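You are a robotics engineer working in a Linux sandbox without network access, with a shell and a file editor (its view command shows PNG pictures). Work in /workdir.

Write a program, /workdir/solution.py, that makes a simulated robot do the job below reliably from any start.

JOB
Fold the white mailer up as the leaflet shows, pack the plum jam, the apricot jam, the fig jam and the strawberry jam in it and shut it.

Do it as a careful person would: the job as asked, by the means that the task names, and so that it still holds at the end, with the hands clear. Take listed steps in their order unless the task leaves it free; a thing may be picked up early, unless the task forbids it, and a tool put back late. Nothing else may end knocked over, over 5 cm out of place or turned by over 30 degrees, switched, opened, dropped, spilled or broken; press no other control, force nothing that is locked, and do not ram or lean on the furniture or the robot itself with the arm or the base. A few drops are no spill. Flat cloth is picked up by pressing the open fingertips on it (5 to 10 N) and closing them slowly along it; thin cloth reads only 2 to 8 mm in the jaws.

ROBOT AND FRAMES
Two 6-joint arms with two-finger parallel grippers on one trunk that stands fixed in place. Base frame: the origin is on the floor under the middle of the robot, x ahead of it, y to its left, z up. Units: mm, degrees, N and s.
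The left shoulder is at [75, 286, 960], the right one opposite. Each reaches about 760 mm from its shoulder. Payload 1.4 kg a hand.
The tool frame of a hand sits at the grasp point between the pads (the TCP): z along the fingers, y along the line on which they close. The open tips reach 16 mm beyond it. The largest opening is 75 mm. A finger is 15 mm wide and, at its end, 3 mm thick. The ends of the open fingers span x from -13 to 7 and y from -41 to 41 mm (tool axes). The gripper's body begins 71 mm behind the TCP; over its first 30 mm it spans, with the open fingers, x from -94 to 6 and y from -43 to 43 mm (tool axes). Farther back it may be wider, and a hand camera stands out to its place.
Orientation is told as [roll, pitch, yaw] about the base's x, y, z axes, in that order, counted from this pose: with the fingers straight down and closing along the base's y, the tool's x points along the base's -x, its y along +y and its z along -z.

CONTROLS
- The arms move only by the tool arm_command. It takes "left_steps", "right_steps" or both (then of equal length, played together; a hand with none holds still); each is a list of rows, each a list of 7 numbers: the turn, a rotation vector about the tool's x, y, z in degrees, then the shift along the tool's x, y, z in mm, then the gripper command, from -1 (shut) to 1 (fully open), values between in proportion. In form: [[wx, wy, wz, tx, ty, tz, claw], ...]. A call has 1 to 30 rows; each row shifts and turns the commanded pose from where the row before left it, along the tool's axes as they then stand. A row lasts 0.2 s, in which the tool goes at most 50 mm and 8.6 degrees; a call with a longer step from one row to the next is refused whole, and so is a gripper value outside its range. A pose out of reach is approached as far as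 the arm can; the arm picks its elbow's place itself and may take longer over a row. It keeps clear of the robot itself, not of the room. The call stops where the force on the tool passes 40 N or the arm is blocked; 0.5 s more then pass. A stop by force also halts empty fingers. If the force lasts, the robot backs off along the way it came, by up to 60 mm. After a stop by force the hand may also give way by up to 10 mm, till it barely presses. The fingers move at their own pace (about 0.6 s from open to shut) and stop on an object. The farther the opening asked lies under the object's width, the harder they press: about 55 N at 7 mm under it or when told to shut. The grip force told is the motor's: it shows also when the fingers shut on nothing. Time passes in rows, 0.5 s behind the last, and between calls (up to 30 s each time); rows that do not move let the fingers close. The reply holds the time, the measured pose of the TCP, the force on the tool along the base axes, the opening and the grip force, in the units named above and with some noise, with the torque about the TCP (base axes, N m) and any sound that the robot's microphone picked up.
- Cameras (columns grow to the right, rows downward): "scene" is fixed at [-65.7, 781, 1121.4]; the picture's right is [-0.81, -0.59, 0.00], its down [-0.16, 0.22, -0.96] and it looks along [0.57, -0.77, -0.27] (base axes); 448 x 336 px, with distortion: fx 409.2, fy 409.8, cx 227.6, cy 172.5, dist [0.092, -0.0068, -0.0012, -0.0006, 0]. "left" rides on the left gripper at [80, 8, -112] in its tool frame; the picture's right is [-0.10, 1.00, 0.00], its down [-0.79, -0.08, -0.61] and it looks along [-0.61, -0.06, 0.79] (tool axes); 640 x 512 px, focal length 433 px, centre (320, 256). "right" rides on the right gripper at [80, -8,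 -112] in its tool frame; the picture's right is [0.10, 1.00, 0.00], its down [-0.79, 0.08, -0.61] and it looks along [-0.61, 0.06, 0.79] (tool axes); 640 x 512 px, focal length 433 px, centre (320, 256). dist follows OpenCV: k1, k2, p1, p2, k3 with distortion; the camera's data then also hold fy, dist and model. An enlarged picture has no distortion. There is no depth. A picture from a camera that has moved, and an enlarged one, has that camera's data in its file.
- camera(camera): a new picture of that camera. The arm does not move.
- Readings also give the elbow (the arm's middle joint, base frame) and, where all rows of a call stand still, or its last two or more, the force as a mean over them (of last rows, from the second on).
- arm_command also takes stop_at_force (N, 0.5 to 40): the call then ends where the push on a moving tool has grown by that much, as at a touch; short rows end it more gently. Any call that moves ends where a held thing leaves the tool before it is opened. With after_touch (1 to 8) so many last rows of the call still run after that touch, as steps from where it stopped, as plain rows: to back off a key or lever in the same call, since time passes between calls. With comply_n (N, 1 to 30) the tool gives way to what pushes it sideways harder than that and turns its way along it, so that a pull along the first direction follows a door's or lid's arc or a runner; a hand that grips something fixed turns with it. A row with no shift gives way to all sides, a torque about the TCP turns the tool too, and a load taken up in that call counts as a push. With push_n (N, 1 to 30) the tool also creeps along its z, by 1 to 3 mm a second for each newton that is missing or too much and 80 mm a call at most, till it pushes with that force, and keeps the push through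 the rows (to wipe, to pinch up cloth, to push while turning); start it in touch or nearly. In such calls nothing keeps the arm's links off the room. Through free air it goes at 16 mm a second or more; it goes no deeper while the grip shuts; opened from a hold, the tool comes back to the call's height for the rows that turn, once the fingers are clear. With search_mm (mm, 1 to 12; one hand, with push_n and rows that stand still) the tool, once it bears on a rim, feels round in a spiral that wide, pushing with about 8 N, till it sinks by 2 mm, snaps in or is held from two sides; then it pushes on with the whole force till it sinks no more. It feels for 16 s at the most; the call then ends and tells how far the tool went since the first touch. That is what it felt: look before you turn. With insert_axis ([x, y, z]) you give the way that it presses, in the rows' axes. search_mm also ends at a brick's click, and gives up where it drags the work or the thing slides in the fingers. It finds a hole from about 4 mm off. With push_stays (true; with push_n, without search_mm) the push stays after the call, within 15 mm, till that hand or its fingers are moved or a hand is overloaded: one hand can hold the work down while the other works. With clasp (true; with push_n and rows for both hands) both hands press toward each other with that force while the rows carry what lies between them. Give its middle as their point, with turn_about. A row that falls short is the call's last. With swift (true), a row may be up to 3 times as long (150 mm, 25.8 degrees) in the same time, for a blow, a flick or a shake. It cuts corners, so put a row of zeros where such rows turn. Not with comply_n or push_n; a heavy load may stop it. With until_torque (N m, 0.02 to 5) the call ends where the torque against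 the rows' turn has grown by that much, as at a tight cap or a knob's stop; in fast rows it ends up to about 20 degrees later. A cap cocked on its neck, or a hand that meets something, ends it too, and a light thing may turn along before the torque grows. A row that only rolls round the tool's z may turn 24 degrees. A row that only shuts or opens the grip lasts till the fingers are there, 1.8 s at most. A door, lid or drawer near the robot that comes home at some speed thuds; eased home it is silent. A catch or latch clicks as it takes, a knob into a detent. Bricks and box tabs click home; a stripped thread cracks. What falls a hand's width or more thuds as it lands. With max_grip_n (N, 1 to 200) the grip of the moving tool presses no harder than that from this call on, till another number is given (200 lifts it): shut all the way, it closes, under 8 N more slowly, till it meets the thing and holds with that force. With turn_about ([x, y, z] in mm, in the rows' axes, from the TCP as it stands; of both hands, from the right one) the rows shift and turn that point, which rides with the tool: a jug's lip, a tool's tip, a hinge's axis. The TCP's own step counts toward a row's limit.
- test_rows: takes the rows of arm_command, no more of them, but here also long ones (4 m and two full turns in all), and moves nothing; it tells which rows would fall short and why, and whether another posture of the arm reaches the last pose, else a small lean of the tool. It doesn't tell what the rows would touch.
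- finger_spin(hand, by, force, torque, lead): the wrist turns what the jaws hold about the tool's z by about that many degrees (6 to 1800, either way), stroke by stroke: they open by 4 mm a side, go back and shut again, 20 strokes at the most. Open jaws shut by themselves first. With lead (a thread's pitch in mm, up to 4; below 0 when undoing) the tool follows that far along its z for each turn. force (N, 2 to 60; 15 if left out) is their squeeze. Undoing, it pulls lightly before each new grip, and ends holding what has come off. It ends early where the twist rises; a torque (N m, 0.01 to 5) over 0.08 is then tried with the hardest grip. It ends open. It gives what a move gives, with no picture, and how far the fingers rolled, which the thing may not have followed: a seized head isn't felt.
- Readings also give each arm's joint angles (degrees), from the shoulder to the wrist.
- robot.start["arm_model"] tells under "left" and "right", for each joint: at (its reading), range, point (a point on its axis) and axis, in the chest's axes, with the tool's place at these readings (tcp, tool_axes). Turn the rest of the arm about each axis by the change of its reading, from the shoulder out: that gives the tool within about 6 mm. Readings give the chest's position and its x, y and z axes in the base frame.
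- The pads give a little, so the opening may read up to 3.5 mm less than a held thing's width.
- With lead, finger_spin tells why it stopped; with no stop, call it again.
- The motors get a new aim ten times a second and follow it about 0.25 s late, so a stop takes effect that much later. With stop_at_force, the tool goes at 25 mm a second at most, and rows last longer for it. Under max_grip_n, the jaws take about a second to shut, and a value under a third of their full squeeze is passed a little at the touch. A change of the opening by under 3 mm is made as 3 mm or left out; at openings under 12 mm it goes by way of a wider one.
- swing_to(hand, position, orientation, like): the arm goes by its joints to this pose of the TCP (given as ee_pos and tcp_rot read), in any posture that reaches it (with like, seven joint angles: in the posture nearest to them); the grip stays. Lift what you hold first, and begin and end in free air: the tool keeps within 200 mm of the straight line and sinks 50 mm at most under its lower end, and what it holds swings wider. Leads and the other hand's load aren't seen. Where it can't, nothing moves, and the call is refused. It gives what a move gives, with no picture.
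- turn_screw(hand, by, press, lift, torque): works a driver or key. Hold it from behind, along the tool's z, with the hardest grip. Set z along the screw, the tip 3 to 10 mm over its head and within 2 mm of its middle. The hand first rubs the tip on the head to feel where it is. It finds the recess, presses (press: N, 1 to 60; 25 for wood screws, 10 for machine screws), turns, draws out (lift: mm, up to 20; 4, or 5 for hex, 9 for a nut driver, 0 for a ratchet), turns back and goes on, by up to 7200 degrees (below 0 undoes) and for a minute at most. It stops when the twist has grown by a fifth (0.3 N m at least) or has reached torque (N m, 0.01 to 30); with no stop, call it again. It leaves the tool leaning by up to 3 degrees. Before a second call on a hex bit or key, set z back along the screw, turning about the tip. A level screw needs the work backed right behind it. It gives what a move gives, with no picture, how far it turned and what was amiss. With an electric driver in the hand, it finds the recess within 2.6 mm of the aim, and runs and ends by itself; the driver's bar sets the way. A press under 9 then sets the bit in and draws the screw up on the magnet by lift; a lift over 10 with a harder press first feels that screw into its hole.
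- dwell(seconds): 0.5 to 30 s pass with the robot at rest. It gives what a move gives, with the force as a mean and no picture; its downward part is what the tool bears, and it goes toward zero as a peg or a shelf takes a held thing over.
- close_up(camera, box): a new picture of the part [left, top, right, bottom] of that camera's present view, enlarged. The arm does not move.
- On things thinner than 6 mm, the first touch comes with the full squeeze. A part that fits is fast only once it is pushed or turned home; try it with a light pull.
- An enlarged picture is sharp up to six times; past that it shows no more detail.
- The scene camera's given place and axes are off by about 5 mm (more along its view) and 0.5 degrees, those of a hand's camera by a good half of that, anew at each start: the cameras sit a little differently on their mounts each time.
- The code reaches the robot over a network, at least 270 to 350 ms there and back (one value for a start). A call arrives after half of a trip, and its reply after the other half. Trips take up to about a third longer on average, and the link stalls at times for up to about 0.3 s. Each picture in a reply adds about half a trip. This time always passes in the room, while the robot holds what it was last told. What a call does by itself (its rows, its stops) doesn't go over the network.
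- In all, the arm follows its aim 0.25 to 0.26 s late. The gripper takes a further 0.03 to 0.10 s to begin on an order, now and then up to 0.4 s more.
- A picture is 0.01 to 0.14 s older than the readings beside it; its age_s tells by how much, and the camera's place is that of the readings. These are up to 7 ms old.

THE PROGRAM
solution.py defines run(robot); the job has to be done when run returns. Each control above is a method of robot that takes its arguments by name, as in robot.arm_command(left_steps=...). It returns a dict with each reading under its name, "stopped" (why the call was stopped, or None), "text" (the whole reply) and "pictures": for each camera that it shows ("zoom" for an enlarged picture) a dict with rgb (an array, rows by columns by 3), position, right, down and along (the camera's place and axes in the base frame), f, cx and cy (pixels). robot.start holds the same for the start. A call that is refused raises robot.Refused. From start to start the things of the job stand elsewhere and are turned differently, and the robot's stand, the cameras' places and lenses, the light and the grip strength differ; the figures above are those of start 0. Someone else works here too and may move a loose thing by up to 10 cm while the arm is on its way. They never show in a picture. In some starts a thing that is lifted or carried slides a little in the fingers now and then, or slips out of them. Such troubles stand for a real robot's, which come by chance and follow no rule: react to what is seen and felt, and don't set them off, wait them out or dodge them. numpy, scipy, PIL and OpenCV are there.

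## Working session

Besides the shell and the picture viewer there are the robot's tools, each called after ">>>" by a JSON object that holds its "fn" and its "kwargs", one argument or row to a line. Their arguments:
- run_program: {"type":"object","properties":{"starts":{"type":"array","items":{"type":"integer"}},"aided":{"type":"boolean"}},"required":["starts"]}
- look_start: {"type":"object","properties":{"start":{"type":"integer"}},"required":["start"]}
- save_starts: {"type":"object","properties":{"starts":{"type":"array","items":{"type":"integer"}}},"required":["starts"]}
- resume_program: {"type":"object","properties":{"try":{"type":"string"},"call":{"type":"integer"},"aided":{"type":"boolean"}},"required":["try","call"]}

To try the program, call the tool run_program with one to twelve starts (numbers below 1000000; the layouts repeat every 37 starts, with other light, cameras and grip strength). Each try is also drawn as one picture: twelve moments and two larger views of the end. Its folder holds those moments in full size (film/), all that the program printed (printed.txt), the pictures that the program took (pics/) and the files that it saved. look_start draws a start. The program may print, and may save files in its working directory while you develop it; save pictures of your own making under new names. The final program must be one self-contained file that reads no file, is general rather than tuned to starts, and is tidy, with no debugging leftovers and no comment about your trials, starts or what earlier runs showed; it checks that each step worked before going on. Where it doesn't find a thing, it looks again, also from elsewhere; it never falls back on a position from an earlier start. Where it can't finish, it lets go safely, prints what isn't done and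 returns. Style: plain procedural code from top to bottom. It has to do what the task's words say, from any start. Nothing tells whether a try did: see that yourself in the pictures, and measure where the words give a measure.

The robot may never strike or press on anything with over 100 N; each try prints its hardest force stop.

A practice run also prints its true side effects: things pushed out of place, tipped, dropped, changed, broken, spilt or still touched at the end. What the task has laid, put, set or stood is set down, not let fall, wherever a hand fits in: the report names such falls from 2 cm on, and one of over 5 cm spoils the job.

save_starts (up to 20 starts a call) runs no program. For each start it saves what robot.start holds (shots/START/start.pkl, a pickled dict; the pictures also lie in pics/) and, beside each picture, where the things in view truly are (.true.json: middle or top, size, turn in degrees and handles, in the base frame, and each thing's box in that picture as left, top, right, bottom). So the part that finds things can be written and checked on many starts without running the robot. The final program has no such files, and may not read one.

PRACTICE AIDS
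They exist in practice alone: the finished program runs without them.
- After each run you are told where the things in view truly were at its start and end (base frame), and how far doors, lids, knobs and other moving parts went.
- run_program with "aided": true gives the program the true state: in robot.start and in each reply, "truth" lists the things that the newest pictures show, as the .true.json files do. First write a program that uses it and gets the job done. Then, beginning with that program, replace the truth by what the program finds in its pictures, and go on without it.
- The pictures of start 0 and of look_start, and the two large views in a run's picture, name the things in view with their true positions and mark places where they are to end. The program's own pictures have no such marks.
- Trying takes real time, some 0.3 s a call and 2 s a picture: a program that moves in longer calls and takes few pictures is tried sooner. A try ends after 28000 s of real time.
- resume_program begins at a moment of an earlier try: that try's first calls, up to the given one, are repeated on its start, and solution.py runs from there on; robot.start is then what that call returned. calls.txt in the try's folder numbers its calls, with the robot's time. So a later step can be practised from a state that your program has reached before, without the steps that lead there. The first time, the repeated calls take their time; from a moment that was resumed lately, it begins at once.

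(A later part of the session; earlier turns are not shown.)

```bash
cd /workdir && cat src/g_fold.py
```

```text
# ---------------------------------------------------------------- creasing flaps that lie flat
# A crease keeps about 0.6 of what it is bent beyond 14 degrees, so a flap has to go far past upright to stay upright.

def plan_jaws(hand, name, keys):
    """Plans a stroke in which one fingertip pins the card inside a crease while the jaws tilt about it."""
    crease, out, _ = FLAPS[name]
    way = heading(out)

    def point(option, inside, tilt, grip, z=0, press=0, shut=False, share=1):
        flip, slant = option
        aside = {'tuck': -30 * flip, 'front': -30}.get(name, 0)
        pivot = np.array([crease[0], crease[1] + aside, CARD + z + 4 * abs(sin(slant))]) - inside * way
        axes = rot(tilt * heading(out - 90)) @ rot(slant * way) @ tool_axes(out + 90 * flip)
        result = at(pivot, axes, grip, flip, [0, 0, -press], shut)
        result.off[1] *= share
        return result

    options = [(abs(slant) / 6, (flip, slant)) for flip in (1, -1) for slant in range(-35, 36, 5)]
    return easiest(hand, point, options, lambda P: [P(*key) for key in keys])


def plan_lift(hand, name):
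    depth, tilt = FLAPS[name][2], 46 if name[0] == 'inner' else 54
    plan = plan_jaws(hand, name, [(65 - depth, -6, 75, 0, 16), (7, -6, 75, 70), (7, tilt, depth), (7, tilt, 75, 8)])
    plan.tilt = tilt
    return plan


def lift_flap(plan, name, attempt):
    """Hooks the free edge of a flat flap with one fingertip and swings it up, so that it keeps standing off the table."""
    hand, J, (crease, out, depth) = plan.hand, plan.point, FLAPS[name]
    bias, press = ((-2.6, 16), (-4, 16), (-3.2, 20), (-5, 18), (-1.5, 16))[attempt % 5]
    wide, near = 65 - depth, depth + 5

    def hooked(angle, force):
        return J(inside, bias + angle, np.hypot(span - (depth - 1) * (1 - cos(angle)), (depth - 1) * sin(angle)), 0, force, True)

    approach(hand, lambda: J(wide, -6, 75, 70))
    doubt(FOLD[name], 25)
    move(hand, [J(wide, -6, 75, 20), J(wide, -6, 75, 5), J(wide, -6, 75, 3.5, 4, share=-1)], 12, 0, 9)
    for sweep in (15, 22):
        move(hand, [J(sweep, -6, near, 3, 4, share=-1)] * 2, 12, 1)
        inside = near / 2 - (fingertips(hand) - world([*crease, 0])) @ heading(S.x[BOX[2]] + out)
        if inside > 6:
            break
    move(hand, [J(inside, bias, near, -1, press, share=0.4)] * 2, 12, 0)
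    span, tilt = gap(hand), bias + 14
    move(hand, [hooked(angle, press) for angle in (0, 0, 0.7, 1.5, 2.2, 3, 4, 6, 9, 14)], 10)
    if gap(hand) > depth - 8 and squeeze(hand) > 3:
        inside, span, tilt = inside + gap(hand) - span, gap(hand), plan.tilt
        move(hand, [hooked(angle, 20) for angle in np.linspace(16, tilt - bias, 8)], 10, 2, 12)
    span = gap(hand)
    move(hand, [J(inside, tilt, span, 3), J(inside, tilt, min(span + 14, 75), 4), J(inside, tilt, 75, 8),
                J(inside - 4, tilt / 2, 75, 30), J(inside - 4, 0, 75, 70)], 10, 2, 200)
    check(hand, {name: 0.45 * tilt * (span > depth - 12)})


def plan_fold(hand, name, angle):
    depth = FLAPS[name][2]
    inside = 69 - depth * cos(angle)
    return plan_jaws(hand, name, [(inside, -1, 75, 0, 18), (inside, -1, 75, max(depth * sin(angle) + 45, 85)), (inside, 54, 50),
                                  (inside, 54, 8)])


def fold_flap(plan, name):
    """Gets a fingertip behind a flap that stands off the table and shuts the jaws over it.

    The tuck flap is folded less than the others: its spring against the front wall is what keeps the lid shut.
    """
    hand, J, depth, start = plan.hand, plan.point, FLAPS[name][2], fold(name)
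    inside, height = 69 - depth * cos(start), depth * sin(start)
    most, pin = (54, 17) if name != 'tuck' else (47 if start < 50 else 49, 22)
    last_grip = 7 if name != 'tuck' else max(inside, 18) * cos(most) + 4.5
    approach(hand, lambda: J(inside, -1, 75, height + 45))
    doubt(FOLD[name], 35)
    arc = []
    for angle in np.arange(start + 2, 170, 4):
        edge = np.array([inside + depth * cos(angle), depth * sin(angle)])
        reach = np.sqrt(max(edge @ edge - height ** 2, 100))
        tilt = np.degrees(np.arctan2(edge[1], edge[0]) - np.arctan2(height, reach))
        if tilt > most:
            break
        arc.append(J(inside, tilt, np.clip(reach - 4, last_grip - 1, 75), 0, 20))
    move(hand, [J(inside, -1, 75, 15), J(inside, -1, 75, -2), J(inside, 1, 75, 0, 18)] + [J(inside, 1, 66, 0, 18)] * 2 + arc,
         12, 0, 10)
    move(hand, [J(inside, most, grip, 0, pin) for grip in np.linspace(max(reach - 6, last_grip), last_grip, 12)], 10, 3, 200)
    move(hand, [J(inside, most, last_grip + 23, 0, 10), J(inside, most - 15, 60, 0, 4), J(inside, 20, 75, 4),
                J(inside, 0, 75, 85)], 10, 2)
    check(hand, {name: 23 + most})


def plan_press(hand, name):
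    depth = FLAPS[name][2]
    inside = min(depth + 6, 68 - depth * cos(fold(name)))
    plan = plan_jaws(hand, name, [(inside, 0, 75, 0, 16), (inside, 0, 75, depth + 35), (inside, 25, inside), (inside, 40, 33)])
    plan.inside = inside
    return plan


def press_flap(plan, name):
    """Presses a standing flap down nearly flat on its panel, after which it stays upright."""
    hand, J, depth, inside = plan.hand, plan.point, FLAPS[name][2], plan.inside
    approach(hand, lambda: J(inside, 0, 75, depth + 30))
    doubt(FOLD[name], 25)
    move(hand, [J(inside, 0, 75, 15), J(inside, 0, 75, -2), J(inside, 3, 75, 0, 16)], 12)
    arc = [J(inside, 12, inside + 8, 0, 18), J(inside, 25, inside + 2, 0, 20)]
    for angle in np.linspace(125, 168, 9):
        radius = np.interp(angle, [125, 170], [0.6 * inside, depth - 11])
        du, dz = inside + radius * cos(angle) + 2 * sin(angle), radius * sin(angle) - 2 * cos(angle) - 1.4
        arc.append(J(inside, np.degrees(np.arctan2(dz, du)), np.hypot(du, dz) - 1, 0, 24, share=angle <= 140))
    move(hand, arc, 10, 4)
    move(hand, [J(inside, 30, 35, 0, 14), J(inside, 25, inside, 0, 6), J(inside, 8, 75, 2), J(inside - 5, 0, 75, depth + 35)],
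         14, 2)
    S.pressed.add(name)
    check(hand, {name: 92})


def next_stroke(hand, name, attempt):
    """The planner and the stroke that take a flap one step further."""
    if fold(name) < 13:
        return lambda: plan_lift(hand, name), partial(lift_flap, name=name, attempt=attempt)
    if fold(name) < 60 or name not in WINGS:
        return lambda: plan_fold(hand, name, fold(name)), partial(fold_flap, name=name)
    return lambda: plan_press(hand, name), partial(press_flap, name=name)


def raise_handle(attempt):
    """Works on the flap that is best within reach, to drag the blank by. If none is, slides the blank nearer."""
    def merit(choice):
        score = min(next_stroke(*choice, attempt)[0]().score, plan_fold(*choice, 25).score, 9)
        return score + 6 * (fold(choice[1]) >= 13) + 2 * (choice[0] == 'left') + 2 * (choice[1] in WINGS)

    choice = max(product(SIDE, [*WINGS, 'front', 'tuck']), key=merit)
    if merit(choice) < 4:
        return slide(np.array([max(365, S.edge + 45), 195]))
    planner, stroke = next_stroke(*choice, attempt)
    stroke(planner())


def raise_flap(name, least, usual):
    """Works on a flap till it stays at this angle or more; a wing also till it has been pressed."""
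    def stroke(attempt):
        planner, work = next_stroke('left', name, attempt)
        work(placed_for(usual, planner))

    until(lambda: fold(name) >= least and (name in S.pressed or name not in WINGS), stroke, 'a flap could not be raised', 16)


def crease_flaps():
    """Creases what cannot be backed up later: the lid's wings and tuck, and the inner walls."""
    until(handles, raise_handle, 'no flap could be raised', 12)
    for name in sorted(WINGS, key=fold, reverse=True):
        raise_flap(name, 84, (365, 195, 12))
    for name in (('inner', 1), ('inner', -1)):
        raise_flap(name, 13, (385, 200, 8))
    raise_flap('tuck', 60, (360, 185, 62))


# ---------------------------------------------------------------- the front and the back wall

def plan_hold(hand, options, grip, press, worker):
    """Plans how a hand presses the floor down with its fingertips, clear of the working hand."""
    def point(option, z=0, force=0):
        return at([*option[0], CARD + z], tool_axes(*option[1:]), grip, 0, [0, 0, -force])

    plan = easiest(hand, point, options, lambda P: [P(0, press), P(100)], worker)
    plan.press = press
    return plan


def hold_down(plan):
    hand, P = plan.hand, plan.point
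    approach(hand, lambda: P(100))
    move(hand, [P(12), P(-2), P(0, plan.press)], 15)
    S.holding[hand] = S.aim[hand]


def with_holder(plan, holder):
    plan.holder, plan.score = holder, min(plan.score, holder.score + 3)
    return plan


def let_go(hand):
    """Lifts the holding hand straight up."""
    point = S.holding.pop(hand)
    move(hand, [shifted(point, 4 * UP), shifted(point, 100 * UP)], 15)


def plan_front_wall():
    def point(option, angle, force=0, up=0):
        place = [-57.5 - 48 * cos(angle) - 2 * sin(angle), -25, 1.4 + 48 * sin(angle) - 1.4 * cos(angle) + up]
        return at(place, tool_axes(*option), 0, 0, [force * sin(angle), 0, force * cos(angle)])

    options = [(abs(lean - 25) / 4 + toward / 10, (yaw, toward, lean))
               for yaw in (90, 0, -90) for toward in (0, 15, 30, 45) for lean in (15, 25, 35)]
    plan = easiest('right', point, options, lambda P: [P(30, up=72), P(30), P(110), P(165)])
    azimuth = outward('left', world([60, 50, 0])) - S.x[BOX[2]]
    options = [(lean / 8 + abs(yaw) / 30 + abs(toward) / 30 + cost, (spot, azimuth + yaw, azimuth + toward, lean))
               for cost, spot in ((0, (42, 55)), (1, (85, 50))) for yaw in range(-90, 91, 30)
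               for toward in range(-60, 61, 30) for lean in (10, 20, 30, 40)]
    return with_holder(plan, plan_hold('left', options, 0, 20, plan.bulk))


def raise_front_wall(_):
    """Presses the front wall far inward, so that it stays upright; that bends its ears back."""
    raise_flap('front', 64, (360, 185, 62))
    plan = placed_for((390, 160, 22), plan_front_wall)
    P = plan.point
    hold_down(plan.holder)
    approach('right', lambda: P(30, up=72))
    doubt(FOLD['front'], 25)
    for s in (1, -1):
        expect(FOLD['front ear', s], -40, 15)
    move('right', [P(30), P(50), P(75, 1), P(100, 3), P(120, 4), P(135, 5)], 12)
    for angle, force in ((145, 6), (153, 8), (160, 10), (163, 13), (163, 16)):
        move('right', [P(angle, force)], 6, 4)
    move('right', [P(163, 16)] * 6 + [P(150, 3), P(120), P(90), P(60), P(60, up=60)], 12, 2)
    let_go('left')
    check('right', {'front': 95})


# How the back wall is swung over by the left wing: its angle, the lid's slope, how far the wrist leads that slope,
# and the push along u and z. The lead bends the lid's crease early, or wall and lid would jam in a straight line.
BACK_SWING = [(0, 0, 0, 0, 0), (10, 10, 0, 0, 1), (20, 20, 0, 0, 1), (30, 26, 0, -1, 1), (45, 33, 2, -3, 1), (60, 30, 6, -6, 1),
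              (75, 22, 11, -9, 1), (90, 15, 14, -11, 0), (105, 14, 10, -9, -2), (120, 19, 3, -7, -5), (135, 26, 0, -6, -9),
              (148, 32, 0, -4, -12), (160, 36, 0, -2, -15), (166, 38, 0, -1, -18)]


def wing_point(option, s, angles, out=28, grip=2, shut=False, force=(0, 0, 0)):
    """A way point with the jaws astride a wing, the fingertips so far out from its crease."""
    flip, slant = option
    return on(('wing', s), angles, [182, s * (76.7 + out), 0], rot(slant * UP) @ tool_axes(flip, -90 * s, 90), grip, force, shut)


def plan_back_wall():
    def point(option, back, slope, wing=45, lead=0, **more):
        result = wing_point(option, 1, {'back': back, 'lid': slope - back, ('wing', 1): wing}, **more)
        result.R = rot(lead * heading(S.x[BOX[2]] + 90)) @ result.R
        return result

    start = (fold('back'), fold('back') + fold('lid'), fold(('wing', 1)))
    plan = easiest('left', point, [(abs(slant - 10) / 2, (0, slant)) for slant in (10, 5, 15, 20)],
                   lambda P: [P(*start, out=100, grip=40), P(*start)],
                   further=lambda P: [P(*stage[:2], lead=stage[2]) for stage in BACK_SWING[1::3]]
                   + [P(86, 11, 72, out=95, grip=44)])
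    options = [((lean - 30) / 4, ((-23, -5), 0, 0, lean)) for lean in (30, 34, 38, 42)]
    return with_holder(plan, plan_hold('right', options, 70, 22, plan.bulk))


def raise_back_wall(_):
    """Holds the lid by its left wing and drives the back wall far inward with it, so that the wall stays upright."""
    plan = placed_for((390, 160, 22), plan_back_wall)
    G, wing = plan.point, ('wing', 1)
    hold_down(plan.holder)
    holder = S.holding['right']
    start = (fold('back'), fold('back') + fold('lid'), fold(wing))
    approach('left', lambda: G(*start, out=100, grip=40))
    move('left', [G(*start, grip=40)], 15)
    move('left', [G(*start, shut=True)], 10, 3, 200)
    doubt([FOLD['back'], FOLD['lid'], FOLD[wing]], 35)
    if gap('left') < 1.2:
        raise Upset('the jaws missed the wing')
    for s in (1, -1):
        expect(FOLD['back ear', s], -38, 15)
    stages = [stage for stage in BACK_SWING if stage[0] >= start[0]]
    for part in (stages[:-8], stages[-8:-4], stages[-4:-1], stages[-1:] * 8):
        if part:
            braced = aim((holder.p, holder.R), holder.grip, holder.force - part[-1][3] * heading(S.x[BOX[2]]))
            way = [G(back, slope, lead=lead, shut=True, force=(du, 0, dz)) for back, slope, lead, du, dz in part]
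            drive({'left': way, 'right': [braced]}, 12)
            if lag('left') > 34:
                raise Upset('the back wall has jammed')
    back_up = ([G(back, slope, shut=True) for back, slope in ((150, 36), (135, 36), (120, 32), (100, 22))]
               + [G(86, 11, 68, shut=True)])
    drive({'left': back_up, 'right': [holder]}, 12)
    move('left', [G(86, 11, 72, grip=44)] * 2 + [G(86, 11, 76, out=95, grip=44)], 12, 2)
    let_go('right')
    for name, angle in (('back', 84), ('lid', -74), (wing, 69), ('front', 81)):
        expect(FOLD[name], angle, 8)
    survey('left', ['back', 'lid'])


# ---------------------------------------------------------------- the sides

PACKING_PLACE = (400, 100, 52)
BEHIND = 47    # how far outside its wall a fingertip has to be to get behind an ear that is bent back


def plan_ear(hand, wall):
    """Plans how one fingertip sweeps an ear in round the wall's end and the jaws pinch it to the wall."""
    s, k, name = SIDE[hand], 1 if wall == 'back' else -1, (wall + ' ear', SIDE[hand])

    def point(option, du, dv, grip, low=0, force=(0, 0), up=0):
        flip, yaw, roll, lean = option
        z = 33 - 21 * low
        axes = (rot([0, 12 * k * low, 0]) @ tool_axes(90 * s * flip + yaw, -90 * s + yaw, lean - (16 if flip > 0 else 2) * low)
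                @ rot(roll * UP))
        place = [k * (57.5 + z * cos(fold(wall)) / sin(fold(wall)) + du), s * (84.8 + dv), z + up]
        return at(place, axes, grip, k * s * flip, [k * force[0], s * force[1], 0])

    options = [(abs(yaw) / 4 + abs(roll) / 4 + abs(lean - 44) / 3, (flip, yaw, roll, lean))
               for flip in (1, -1) for yaw in range(-15, 16, 5) for roll in (-10, -5, 0, 5, 10) for lean in (36, 40, 44, 48)]
    plan = easiest(hand, point, options, lambda P: [P(BEHIND, 55, 15, 1, up=20), P(BEHIND, 26, 15, 1), P(-20, 28, 40, 1),
                                                    P(-33, 2, 54), P(-26, -22, 44), P(-9, -22, 10), P(-30, 60, 54, up=60)])
    plan.name = name
    return plan


def fold_ear(plan):
    hand, P = plan.hand, plan.point

    def swept(angle, grip, force=0.0, low=0.0, radius=33):
        return P(3 * cos(angle) - radius * sin(angle), radius * cos(angle) + 2 * sin(angle), grip, low,
                 (-force * cos(angle), -force * sin(angle)))

    approach(hand, lambda: P(-30, 60, 54, up=70))
    expect(FOLD[plan.name], 30, 50)
    move(hand, [P(BEHIND, 60, 15, 1, up=70), P(BEHIND, 55, 15, 1, up=20), P(BEHIND, 26, 15, 1)], 15)
    move(hand, [P(8, 32, 20, 1, (-3, 0))] + [swept(angle, grip, 3, 1, 35) for angle, grip in ((15, 28), (30, 36), (45, 44))], 10)
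    move(hand, [swept(angle, grip, 3 + angle / 40, low) for angle, grip, low in ((60, 50, 0.6), (75, 54, 0.25), (90, 54, 0))], 10)
    move(hand, [swept(angle, grip, 3 + angle / 30) for angle, grip in ((105, 51), (120, 45), (133, 38))], 8)
    move(hand, [P(-20, -22, 25, 0, (0, -5)), P(-14, -22, 17, 0, (0, -3)), P(-9, -22, 11, 0, (0, -2))], 6, 3)
    move(hand, [P(-22, -22, 36), swept(120, 50), swept(90, 54), swept(65, 54, radius=36), P(-30, 60, 54, up=20),
                P(-30, 60, 54, up=70)], 10, 2)
    check(hand, {plan.name: 80}, 50)


def wall_point(s, slant, v, z, grip, lean=0, force=(0, 0), u=36, finger=-1):
    """A way point with the jaws across a side wall, told for the fingertip nearer the middle; the hand comes from the front."""
    return at([u, s * v, z], rot([-s * lean, 0, 0]) @ tool_axes(0, 0, slant), grip, finger * s, [0, s * force[0], force[1]])


def palm_point(s, z, grip, u=36, press=0):
    """The jaws astride the rolled side wall, so slanted that the palm between them bears on its top."""
    point = wall_point(s, 50, 89 - grip, z, grip, 0, (0, -press), u)
    point.off = np.array([6, 0, -66.0])
    return point


def plan_roll(hand):
    s = SIDE[hand]
    keys = [(230, 5, 0, 15), (195, 25, 0, 30), (150, 80, 0, 45), (92, 100, 0, 45), (56, 80, 50, 40), (52, 52, 42, 18),
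            (77, 24, 14), (170, 110, 60, 30)]
    return easiest(hand, partial(wall_point, s), [(abs(slant - 25) / 5, slant) for slant in range(10, 41, 5)],
                   lambda P: [P(*key) for key in keys],
                   further=lambda P: [palm_point(s, 18, 10, press=25), palm_point(s, 90, 36, 0)])


def roll_over(plan):
    """Swings the outer wall up and rolls the inner wall over the ears, till the jaws are astride both."""
    hand, P, outer = plan.hand, plan.point, ('outer', SIDE[plan.hand])
    approach(hand, lambda: P(170, 110, 60, 30))
    start = fold(outer)
    doubt([FOLD[name, SIDE[hand]] for name in ('outer', 'top', 'inner')], 35)
    if start < 20:
        move(hand, [P(230, 50, 0, 15), P(230, 12, 0, 15), P(230, 5, 0, 15)], 15, 2)
        move(hand, [P(212, 5, 0, 20), P(206, 6, 0, 22)], 8)
        arc = [P(88.2 + radius * cos(angle), radius * sin(angle), 0, lean, (-sin(angle), cos(angle)))
               for angle, radius, lean in ((8, 114, 26), (14, 110, 32), (22, 104, 38), (30, 100, 45), (45, 100, 45),
                                           (60, 100, 45), (75, 100, 45), (88, 100, 45))]
        move(hand, arc[:3], 8)
        move(hand, arc[3:] + [P(70, 90, 40, 45, (-2, -1))], 10, 0)
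    else:
        move(hand, [P(175, 60, 75, 48, finger=1), P(160, 30, 75, 48, finger=1)], 15)
        move(hand, [P(90.2 + 45 * cos(angle), 45 * sin(angle) - 2, 75, 48, finger=1)
                    for angle in np.linspace(max(start - 12, 25), 88, 6)], 10)
    move(hand, [P(*key) for key in ((56, 80, 50, 40, (-2, -2)), (50, 68, 48, 30, (-2, -3)), (52, 52, 42, 18, (-2, -3)),
                                    (58, 36, 36, 10, (-2, -2)), (64, 26, 29, 5, (-2, -1)))], 8)
    move(hand, [P(71, 28, 20), P(76, 33, 13), P(77, 36, 11)], 4, 2)


def press_wall(hand, u, grip, presses):
    """Bears on the rolled wall harder and harder, rocking a little, till a click is heard that was not heard before."""
    clicked = S.clicked
    try:
        for k, press in enumerate(presses):
            move(hand, [palm_point(SIDE[hand], 19, grip, u + 3 * (-1) ** k * (press > 12), press)], 5, 2)
            if S.clicked != clicked or felt(hand) > 32 or gap(hand) < 8.45:
                break
    except Upset:
        pass


def latch(hand):
    """Pinches the rolled wall just so far that its tabs are over their slots, and presses it home.

    Where the tabs have caught on the floor short of the slots, the jaws comb the inner wall up to free them.
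    """
    W, pinch = partial(palm_point, SIDE[hand]), 8.6
    for u in (30, 26, 34, 30, 24, 36, 30, 26, 34):
        move(hand, [W(30, 14, u)], 6, 2, 200)
        if not S.clicked:
            set_jaws(hand, pinch)
            if gap(hand) > 10.6:
                move(hand, [W(30, 22, u), W(24, 22, u), W(30, 15, u), W(40, pinch, u)], 4, 5)
            miss = gap(hand) - 9.5
            if -0.5 < miss < 0.7:
                press_wall(hand, u, pinch, (4, 10, 16, 21, 25, 28, 30, 30, 32))
            pinch -= np.clip(miss, -0.7, 0.7)
            set_jaws(hand, 14)
        if S.clicked:
            press_wall(hand, u, 14, (12, 22, 28, 28))
            break
    move(hand, [W(22, 14, 30), W(24, 20, 30), W(26, 30, 30), W(45, 36, 20), W(90, 36, 0)], 10)


def plan_wall_grip(hand, worker):
    """Plans how a hand holds the mailer by the finished side wall, tilted a little to keep the other side down."""
    def point(slant, back, grip, shut=False):
        result = wall_point(SIDE[hand], slant, 85, 26 + back * cos(slant), grip, -1.5, (0, -4 * shut), 25 - back * sin(slant), 0)
        result.shut = shut
        return result

    return easiest(hand, point, [(abs(slant - 42) / 5, slant) for slant in range(22, 51, 4)], lambda P: [P(90, 36)], worker,
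                   lambda P: [P(0, 10), palm_point(SIDE[hand], 18, 14, 30, 25)])


def grip_wall(plan):
    hand, P = plan.hand, plan.point
    approach(hand, lambda: P(90, 36))
    move(hand, [P(0, 36)], 12)
    move(hand, [P(0, 9, True)], 12, 5, 25)
    if not 5 < gap(hand) < 14:
        raise Upset('the jaws missed the side wall')
    S.holding[hand] = S.aim[hand]


def release_wall(plan):
    """The grip lifts the wall's top a little, so the palm presses it home again before the hand leaves."""
    hand, P = plan.hand, plan.point
    S.holding.pop(hand)
    move(hand, [P(0, 14)], 12, 4, 200)
    press_wall(hand, 30, 14, (4, 12, 18, 21))
    move(hand, [palm_point(SIDE[hand], 22, 14, 30), P(0, 36), P(0, 36), P(90, 36)], 12)


def plan_side(hand):
    plans = [plan_roll(hand)]
    for wall in ('back', 'front'):
        if plans[-1].score <= -15:
            return plans[-1]
        plans.append(plan_ear(hand, wall))
    plan = SimpleNamespace(score=min(plan.score for plan in plans), bulk=np.vstack([plan.bulk for plan in plans]))
    if hand == 'left':
        return with_holder(plan, plan_wall_grip('right', plan.bulk))
    options = [(abs(lean - 25) / 8 + abs(yaw) / 10, ((0, v), flip + yaw, yaw - 90, lean))
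               for v in (62, 50) for flip in (90, -90) for yaw in (0, -15, 15, -30, 30) for lean in (5, 15, 25, 35, 42)]
    return with_holder(plan, plan_hold('left', options, 50, 22, plan.bulk))


def close_side(hand, _):
    """Folds the two ears of the hand's own side in and locks the side wall over them, while the other hand holds the mailer."""
    s, other = SIDE[hand], OTHER[hand]
    holder = placed_for((390, 150, 10) if s > 0 else (390, 195, 0), lambda: plan_side(hand), 30).holder
    (grip_wall if s > 0 else hold_down)(holder)
    for _ in range(5):
        walls = [wall for wall in ('front', 'back') if fold((wall + ' ear', s)) < 84]
        if not walls or fold(('outer', s)) > 20:
            break
        fold_ear(plan_ear(hand, walls[0]))
    else:
        raise Upset('an ear does not stay in')
    S.clicked = False
    roll_over(plan_roll(hand))
    latch(hand)
    clicked, parts = S.clicked, ['front', 'back', *((part, s) for part in ('front ear', 'back ear', 'outer', 'top', 'inner'))]
    for name in parts if clicked else ():
        expect(FOLD[name], 90, 1)
    for name, sprung in (('outer', 45), ('top', 37), ('inner', 75)) if not clicked else ():
        expect(FOLD[name, s], sprung, 20)
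    park(hand)
    if s > 0:
        release_wall(holder)
    else:
        let_go(other)
    check(other, {('outer', s): fold(('outer', s))})
    if clicked and fold(('outer', s)) > 82:
        for name in parts:
            expect(FOLD[name], 90, 0)
            S.locked.add(name)


def plan_square(s):
    """Plans how a wing that has come to lean outward is bent so far inward that it springs back to upright."""
    start = fold(('wing', s))
    peak = start + 16 + (94 - start) / 0.6

    def point(option, angle, **more):
        return wing_point(option, s, {('wing', s): angle}, **more)

    options = [(abs(slant) / 6, (flip, slant)) for flip in (0, 180) for slant in range(-36, 37, 6)]
    plan = max((easiest(hand, point, options, lambda P: [P(start, out=90, grip=40), P(start), P(peak), P(90, out=90, grip=40)])
                for hand in SIDE), key=lambda plan: plan.score)
    plan.start, plan.peak = start, peak
    return plan


def square_wing(s, _):
    plan = placed_for(PACKING_PLACE, lambda: plan_square(s), 105)
    hand, P, start, peak = plan.hand, plan.point, plan.start, plan.peak
    approach(hand, lambda: P(start, out=90, grip=40))
    move(hand, [P(start, grip=40)], 15)
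    move(hand, [P(start, shut=True)], 10, 3, 200)
    doubt(FOLD['wing', s], 25)
    move(hand, [P(angle, shut=True) for angle in [*np.linspace(start, peak, 6), peak, peak, (peak + 90) / 2, 90]], 10)
    move(hand, [P(90, grip=40)] * 2 + [P(90, out=90, grip=40)], 12, 2)
    check(hand, {('wing', s): 90})


def square_wings():
    """Sees to it that the lid's wings will go inside the side walls."""
    for name in [*WINGS, 'tuck']:
        doubt(FOLD[name], 8)
    until(lambda: max(map(spread, WINGS)) < 5, lambda _: survey('left', WINGS), 'the lid cannot be made out')
    for s in (1, -1):
        until(lambda: fold(('wing', s)) > 84, partial(square_wing, s), 'a wing of the lid leans outward', 3,
              lambda: fold(('wing', s)) > 76)


def fold_up():
    crease_flaps()
    until(lambda: fold('front') > 81, raise_front_wall, 'the front wall does not stay up', 6)
    until(lambda: fold('back') > 74, raise_back_wall, 'the back wall does not stay up', 6)
    for hand in ('right', 'left'):
        until(lambda: ('outer', SIDE[hand]) in S.locked, partial(close_side, hand), f'the {hand} side wall is not locked')
    square_wings()
```

```bash
cd /workdir && cat src/h_pack.py && diff -r dev/src_120 src
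```

```text
# ---------------------------------------------------------------- packing

def jar_point(place, R, grip, shut):
    """A way point with the pads round this point of a jar's axis."""
    return aim((place - R @ [-3, 0, 6], R), grip, shut=shut)


def seat_point(slant, seat, z, grip=44, shut=True):
    """The jar over its seat in the mailer; on its way down it keeps off the back wall."""
    u = seat[0] - 12 * (seat[0] > 0 and z > 15)
    return jar_point(world([u, seat[1], CARD + 31 + z]), box_frame(S.x)[1] @ tool_axes(0, 0, slant), grip, shut)


def slants(seat):
    """The slants that the hand may have at a seat, with their cost. At the back row it needs more to clear the lid's wings."""
    best, under = (34, 2) if seat[0] > 0 else (22, 4)
    return [(max((best - slant) / under, (slant - best) / 4), slant) for slant in range(14, 47, 4)]


def plan_packing():
    plans = [easiest('right', seat_point, slants(seat), lambda P: [P(seat, 0), P(seat, 80)]) for seat in SEATS]
    return SimpleNamespace(score=min(plan_lid().score + 5, *(plan.score for plan in plans)))


def plan_jar(jar, seat):
    def point(option, z, grip=44, shut=True):
        azimuth = outward('right', jar) + option[1]
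        return jar_point(jar + (z - 15) * UP, tool_axes(azimuth, azimuth, option[0]), grip, shut)

    options = [(cost + abs(yaw) / 15, (slant, yaw)) for cost, slant in slants(seat) for yaw in (0, -20, 20, -40, 40)]
    return easiest('right', point, options, lambda P: [P(0, 62), P(80, 62)],
                   further=lambda P: [seat_point(P.args[0][0], seat, z) for z in (0, 80)])


def holds_jar():
    return 38 < gap('right') < 50


def set_down(point):
    """Lowers the jar by point(height) till something bears it, and opens the jaws."""
    move('right', [point(14)], 12, 2)
    free = S.reading['right_contact_force'][2]
    for z in (10, 7, 4, 1, -1.5, -4, -6.5):
        move('right', [point(z)], 4, 2)
        if S.reading['right_contact_force'][2] > free + 7:
            break
    S.carrying = False
    move('right', [point(z + 1, 54, False)], 15, 2, 200)
    move('right', [point(14, 54, False), point(75, 54, False)], 15, 2)


def carry(source, target, travel):
    """Takes the jar at source(0) and, after travel, sets it down at target(0); if that fails it puts the jar back."""
    move('right', [source(45, 62, False), source(0, 62, False)], 15, 1, 200)
    move('right', [source(0)], 15, 3, 35)
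    if not holds_jar():
        raise Upset('the jaws missed the jar')
    S.carrying = True
    try:
        move('right', [source(80)], 15, 0)
        travel()
        if not holds_jar():
            raise Upset('the jar has slipped out')
        move('right', [target(70), target(16)], 12, 0)
        set_down(target)
    except Upset:
        if S.carrying and holds_jar():
            move('right', [shifted(S.aim['right'], UP * max(source(80).p[2] - S.aim['right'].p[2], 0))], 15)
            go('right', source(80))
            set_down(source)
        raise
    finally:
        S.carrying = False


def free_spot():
    """A bare place on the table that is handy for the right arm."""
    spots = np.array(list(product(np.arange(S.edge + 60, 600, 15), S.tray[0][1] + np.arange(-30, 300, 15), [TABLE])))
    gaps = np.minimum(to_things(spots), cdist(spots, card_points(S.x)).min(axis=1) - 30)
    return spots[np.argmax(np.minimum(gaps, 75) - np.abs(np.linalg.norm(spots[:, :2] - [60, -300], axis=1) - 400) / 5)]


def stand_up(jar):
    """Grips a lying jar aslant from its lid's end and stands it on a free spot.

    Where the hand cannot get at that end, it lays the jar on the spot with the lid turned toward the arm.
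    """
    spot, S.fetching = free_spot(), jar[:2]

    def lying(azimuth):
        return rot(azimuth * UP) @ rot([0, 90, 0])

    def source(option, z, grip=44, shut=True):
        flip, slant, roll, _ = option
        R = lying(jar[3]) @ rot(roll * UP) @ tool_axes(flip, 0, slant)
        return jar_point(jar[:3] + 3 * heading(jar[3]) + (z + 2) * UP, R, grip, shut)

    def target(option, z, grip=44, shut=True):
        flip, slant, _, turn = option
        azimuth = outward('right', spot) + turn
        axes, height = (rot(azimuth * UP), 26) if slant < 60 else (lying(azimuth + 180), 24)
        return jar_point(spot + (height + z) * UP, axes @ tool_axes(flip, 0, slant), grip, shut)

    options = [(10 * (slant > 60) + abs(roll) / 15 + abs(turn) / 45, (flip, slant, roll, turn)) for flip in (0, 180)
               for slant in (42, 48, 54, 70, 90, 110, 128) for roll in range(-45, 46, 15) for turn in range(-90, 91, 30)]
    plan = easiest('right', source, options, lambda P: [P(0, 62), P(80, 62), target(P.args[0], 0), target(P.args[0], 80)])
    if plan.score <= -15:
        raise Unfinished('a fallen jar cannot be reached')
    go('right', shifted(plan.point(35, 75, False), -45 * plan.point(0).R[:, 2]), rest=2)
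    score, seen = lying_near(look('right'), jar, 15, 15)
    if score > 0.4:
        jar[:] = seen
    carry(plan.point, partial(target, plan.option), lambda: go('right', target(plan.option, 80)))


def gather_jars():
    """Finds the jars that are not packed yet, and stands up one that has fallen over."""
    check_seats()
    for _ in range(4):
        views = find_jars()
        if len(S.jars) >= len(S.free):
            return
        stand_up(find_fallen_jar(views))
    raise Unfinished('a fallen jar cannot be stood up')


def pack_jar(_):
    """Takes the farthest jar and stands it on the next free seat, the back row first."""
    if len(S.jars) < len(S.free):
        return gather_jars()
    if S.free == SEATS:
        placed_for(PACKING_PLACE, plan_packing, 105)
    S.jars.sort(key=lambda jar: np.linalg.norm(jar - [60, -300]))
    S.fetching = S.jars.pop()
    jar, seat = np.array([*S.fetching, JAR_TOP]), S.free[0]
    plan = plan_jar(jar, seat)
    over_seat = partial(seat_point, plan.option[0], seat)
    park('left')
    go('right', plan.point(60, 75, False), rest=2)
    lid = lid_near(look('right'), jar)
    if lid is None:
        raise Upset('the jar is no longer there')
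    jar[:] = lid
    carry(plan.point, over_seat, lambda: approach('right', lambda: over_seat(80)))
    if not lids_in(look('right'), world([*seat, 0]), 22):
        raise Upset('the jar does not stand on its seat')
    S.free = S.free[1:]
    if not S.free:
        check_seats()


def pack():
    until(lambda: not S.free, pack_jar, 'not all the jars are in the mailer', 16)


# ---------------------------------------------------------------- shutting

# Points of the frame that is printed on the outside of the lid, each with the way across its line.
FRAME = np.array([(220, v, -CARD / 2, 1, 0, 0) for v in range(-55, 56, 3)]
                 + [(u, 66 * s, -CARD / 2, 0, 1, 0) for u in range(170, 211, 4) for s in (1, -1)])

LID_POSTURES = [(abs(slant) / 5 + abs(v) / 20, (flip, slant, v))
                for flip in (1, -1) for slant in range(-40, 41, 8) for v in (-20, 0, 20)]
# How the tuck flap is pinched in and lowered behind the front wall: the lid's angle, where it is touched, and the tuck's crease.
TUCKING = [(109, 73, 70), (111, 72, 80), (113, 71, 90), (115, 70, 100), (116, 68, 110), (117, 66, 120), (119, 66, 128),
           (130, 66, 128), (140, 66, 128), (150, 66, 127), (157, 66, 120)]


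def lid_point(option, angle, radius, tilt=0, force=0, out=0, ahead=0, grip=75, tuck=None):
    """A way point with one fingertip on the lid, which stands at this angle to the level; 180 is shut.

    With tuck, the other fingertip is on the tuck flap and holds its crease at that angle.
    """
    flip, slant, v = option

    def along(direction):
        return np.array([cos(direction), 0, sin(direction)])

    hinge = np.array([57.5, v, 64.5])
    tip = hinge + radius * along(angle) + (1.4 + out) * along(angle - 90) + ahead * along(270 - tilt)
    if tuck is not None:
        span = (hinge + 110.5 * along(angle) + np.interp(angle, [113, 157], [48, 42]) * along(angle + tuck)
                + 1.4 * along(angle + tuck - 90) - tip)
        tilt, grip = np.degrees(np.arctan2(span[2], -span[0])), min(np.linalg.norm(span), 75)
    return at(tip, rot([0, tilt, 0]) @ rot([slant, 0, 0]) @ tool_axes(90 * flip), grip, -flip, force * along(angle + 90))


def behind_lid(P):
    """The way points that bring a fingertip behind the lid, whether that lies back or stands."""
    start = 90 + fold('lid')
    if start < 50:
        return [P(start, 122, 40, 0, 9, -60), P(start, 122, 40, 0, 9, 24)]
    return [P(start, 92, np.interp(start, [60, 90, 125, 160], [38, 27, 27, -8]), 0, 12, -70)]


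def plan_lid():
    return easiest('left', lid_point, LID_POSTURES, behind_lid,
                   further=lambda P: [P(50, 112, 40, ahead=24), P(90, 93, 30), P(108, 76, tuck=52), P(157, 66, tuck=120),
                                      P(180, 95, -8), P(180, 95, out=115)])


def frame_support(x, view):
    """How well the frame that is printed on the lid shows where this state has it."""
    steps = np.arange(-4.0, 4.1, 0.5)
    points = (FRAME[:, None, :3] + steps[:, None] * FRAME[:, None, 3:]).reshape(-1, 3)
    pixels = project(view, camera_pose(x, view), on_panels(panel_poses(x), np.full(len(points), family('lid')[0]), points))
    bright = sample(view.tones[..., 0], pixels).reshape(len(FRAME), -1)
    line = np.clip((np.minimum(bright[:, :-8], bright[:, 8:]) - bright[:, 4:-4]) / 0.1, 0, 1) * (1 - 0.25 * np.abs(steps[4:-4]))
    return np.sum((line.max(axis=1) - 0.2) * sample(view.clear, pixels).reshape(len(FRAME), -1).min(axis=1))


def check_lid():
    """Sees how far the lid is shut. That takes several views, as a lid that is shut shows few edges of its own.

    Between the views the lid counts as standing, so that the hand keeps clear of it.
    """
    angles, scores = np.r_[-80.0:70:3, 70:94], []
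    expect(FOLD['lid'], 25, 50)
    for view in views_of('left', world([0, 0, 40]), [(*posture[:3], posture[3] + 30) for posture in SURVEY]):
        expect(FOLD['lid'], 88, 40)
        if see(view):
            states = [np.where(np.arange(len(S.x)) == FOLD['lid'], angle, S.x) for angle in angles]
            scores.append([support(x, view) + 4 * frame_support(x, view) for x in states])
        if len(scores) == 3:
            return expect(FOLD['lid'], angles[np.argmax(np.sum(scores, axis=0))], 2)
        expect(FOLD['lid'], 25, 50)
    raise Upset('the lid cannot be made out')


def reopen_lid():
    """Pushes a half-open lid back by the edge of its tuck flap, which gives both creases their spring again."""
    def point(option, u, z):
        flip, slant, v = option
        return at([u, v, z], rot([0, 30, 0]) @ rot([slant, 0, 0]) @ tool_axes(90 * flip))

    P = easiest('left', point, LID_POSTURES, lambda P: [P(-105, 170), P(-105, 118)],
                further=lambda P: [P(55, 118), P(-40, 175)]).point
    approach('left', lambda: P(-105, 170))
    doubt([FOLD['lid'], FOLD['tuck']], 35)
    move('left', [P(-105, 118), P(55, 118), P(55, 118), P(-60, 118), P(-75, 175)], 12, 2)
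    for name, angle in (('lid', 10), ('tuck', 75)):
        expect(FOLD[name], angle, 20)
    survey('left', ['lid'])


def shut_lid(_):
    """Hooks the lid, swings it over, guides the tuck flap in behind the front wall and presses the lid home.

    The tuck flap loses its spring if it is pinched far, so it is pinched harder only after it has missed.
    """
    if 22 < fold('lid') < 70:
        S.extra_pinch = min(S.extra_pinch + 4, 12)
        reopen_lid()
    if fold('lid') <= 22:
        square_wings()
    P, start = plan_lid().point, 90 + fold('lid')
    approach('left', lambda: behind_lid(P)[0])
    if start < 50:
        move('left', [P(start, 122, 40, 0, 9, 24), P(start, 112, 40, 0, ahead=24)], 15)
        move('left', [P(angle, 112, 40, ahead=24) for angle in np.linspace(start, 50, 5)], 12)
    doubt(FOLD['lid'], 50)
    if start < 160:
        first = np.clip(start + 2, 108, 140)
        swung = [P(angle, 93, tilt) for angle, tilt in ((60, 38), (75, 32), (90, 30), (102, 38), (116, 32))
                 if start - 15 < angle < first]
        move('left', swung + [P(first, 76, tuck=52)], 11)
        tucking = [P(max(angle, first), radius, tuck=tuck + S.extra_pinch * (tuck > 120)) for angle, radius, tuck in TUCKING]
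        move('left', tucking[:7], 4, 3)
        move('left', tucking[7:], 5, 2)
        if lag('left') > 24:
            raise Upset('the lid has caught on something')
        move('left', [P(163, 70, -17, 3, grip=51), P(167, 77, -10, 4, grip=61)], 6, 0)
    move('left', [P(170, 85, -8, 4), P(175, 92, -8, 6)], 8, 2)
    move('left', [P(181, 95, -8, 12)], 8, 3)
    move('left', [P(180, 95, -8, 0, 10), P(180, 95, -8, 0, 70), P(180, 95, 0, 0, 115)], 12, 2)
    check_lid()


def shut():
    until(lambda: fold('lid') > 88.5, shut_lid, 'the lid does not stay shut', 7)


# ---------------------------------------------------------------- the job

def begin(robot):
    S.robot, S.reading = robot, robot.start
    begin_estimate()
    S.joints, S.way = {hand: read_joints(hand) for hand in SIDE}, {hand: np.zeros(6) for hand in SIDE}
    S.aim = {hand: aim(true_pose(hand), 75) for hand in SIDE}
    S.command, S.reckoned, S.holding, S.locked, S.pressed = {}, {}, {}, set(), set()
    S.edge, S.far, S.tray, S.jars, S.fetching = 140, 2000, None, [], np.zeros(2)
    S.free, S.carrying, S.clicked, S.pushed, S.extra_pinch = SEATS, False, False, False, 0
    for hand in SIDE:
        forget_aim(hand)


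def find_things(_):
    """Finds the blank, the table's edge and the jars, and learns the errors of the arms on the way."""
    locate(LIKELY)
    for hand in SIDE:
        calibrate(hand)
    S.edge = find_table_edge()
    S.far = max(card_points(S.x)[:, 0].max() + 25, S.edge + 445)
    find_tray()


def look_round():
    until(lambda: S.tray is not None, find_things, 'the arms cannot look round', 3)


def run(robot):
    begin(robot)
    steps = [(look_round, 'finding the things'), (fold_up, 'folding the mailer up'), (pack, 'packing the jars'),
             (shut, 'shutting the lid')]
    try:
        while steps:
            steps[0][0]()
            steps.pop(0)
    except (Upset, Unfinished, robot.Refused) as trouble:
        print(f'Stopped because {trouble}. Not done: ' + ', '.join(what for _, what in steps) + '.')
    clear_hands()
diff -r dev/src_120/g_fold.py src/g_fold.py
72,73c72,73
<     most = 54 if name != 'tuck' else 47 if start < 50 else 49
<     last_grip = 7 if name != 'tuck' else inside * cos(most) + 4.5
---
>     most, pin = (54, 17) if name != 'tuck' else (47 if start < 50 else 49, 22)
>     last_grip = 7 if name != 'tuck' else max(inside, 18) * cos(most) + 4.5
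83c83
<         arc.append(J(inside, tilt, min(reach - 4, 75), 0, 20))
---
>         arc.append(J(inside, tilt, np.clip(reach - 4, last_grip - 1, 75), 0, 20))
86c86
<     move(hand, [J(inside, most, grip, 0, 17) for grip in np.linspace(max(reach - 6, last_grip), last_grip, 12)], 10, 3, 200)
---
>     move(hand, [J(inside, most, grip, 0, pin) for grip in np.linspace(max(reach - 6, last_grip), last_grip, 12)], 10, 3, 200)
diff -r dev/src_120/h_pack.py src/h_pack.py
165,166c165,166
< TUCKING = [(109, 73, 70), (111, 72, 80), (113, 71, 90), (115, 70, 100), (116, 68, 110), (117, 66, 120), (119, 66, 131),
<            (130, 66, 131), (140, 66, 131), (150, 66, 129), (157, 66, 120)]
---
> TUCKING = [(109, 73, 70), (111, 72, 80), (113, 71, 90), (115, 70, 100), (116, 68, 110), (117, 66, 120), (119, 66, 128),
>            (130, 66, 128), (140, 66, 128), (150, 66, 127), (157, 66, 120)]
```

```bash
cd /workdir && cat src/*.py > solution.py && python3 -m py_compile solution.py && awk 'length>130' solution.py | wc -l && grep -n "print(\|open(\|pickle\|truth\|import " solution.py; mkdir -p dev/src_122 && cp src/*.py dev/src_122/
```

```text
0
5:import re
6:from functools import partial
7:from itertools import islice, product
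8:from types import SimpleNamespace
10:import cv2
11:import numpy as np
12:from scipy.spatial.distance import cdist
2269:        print(f'Stopped because {trouble}. Not done: ' + ', '.join(what for _, what in steps) + '.')
```

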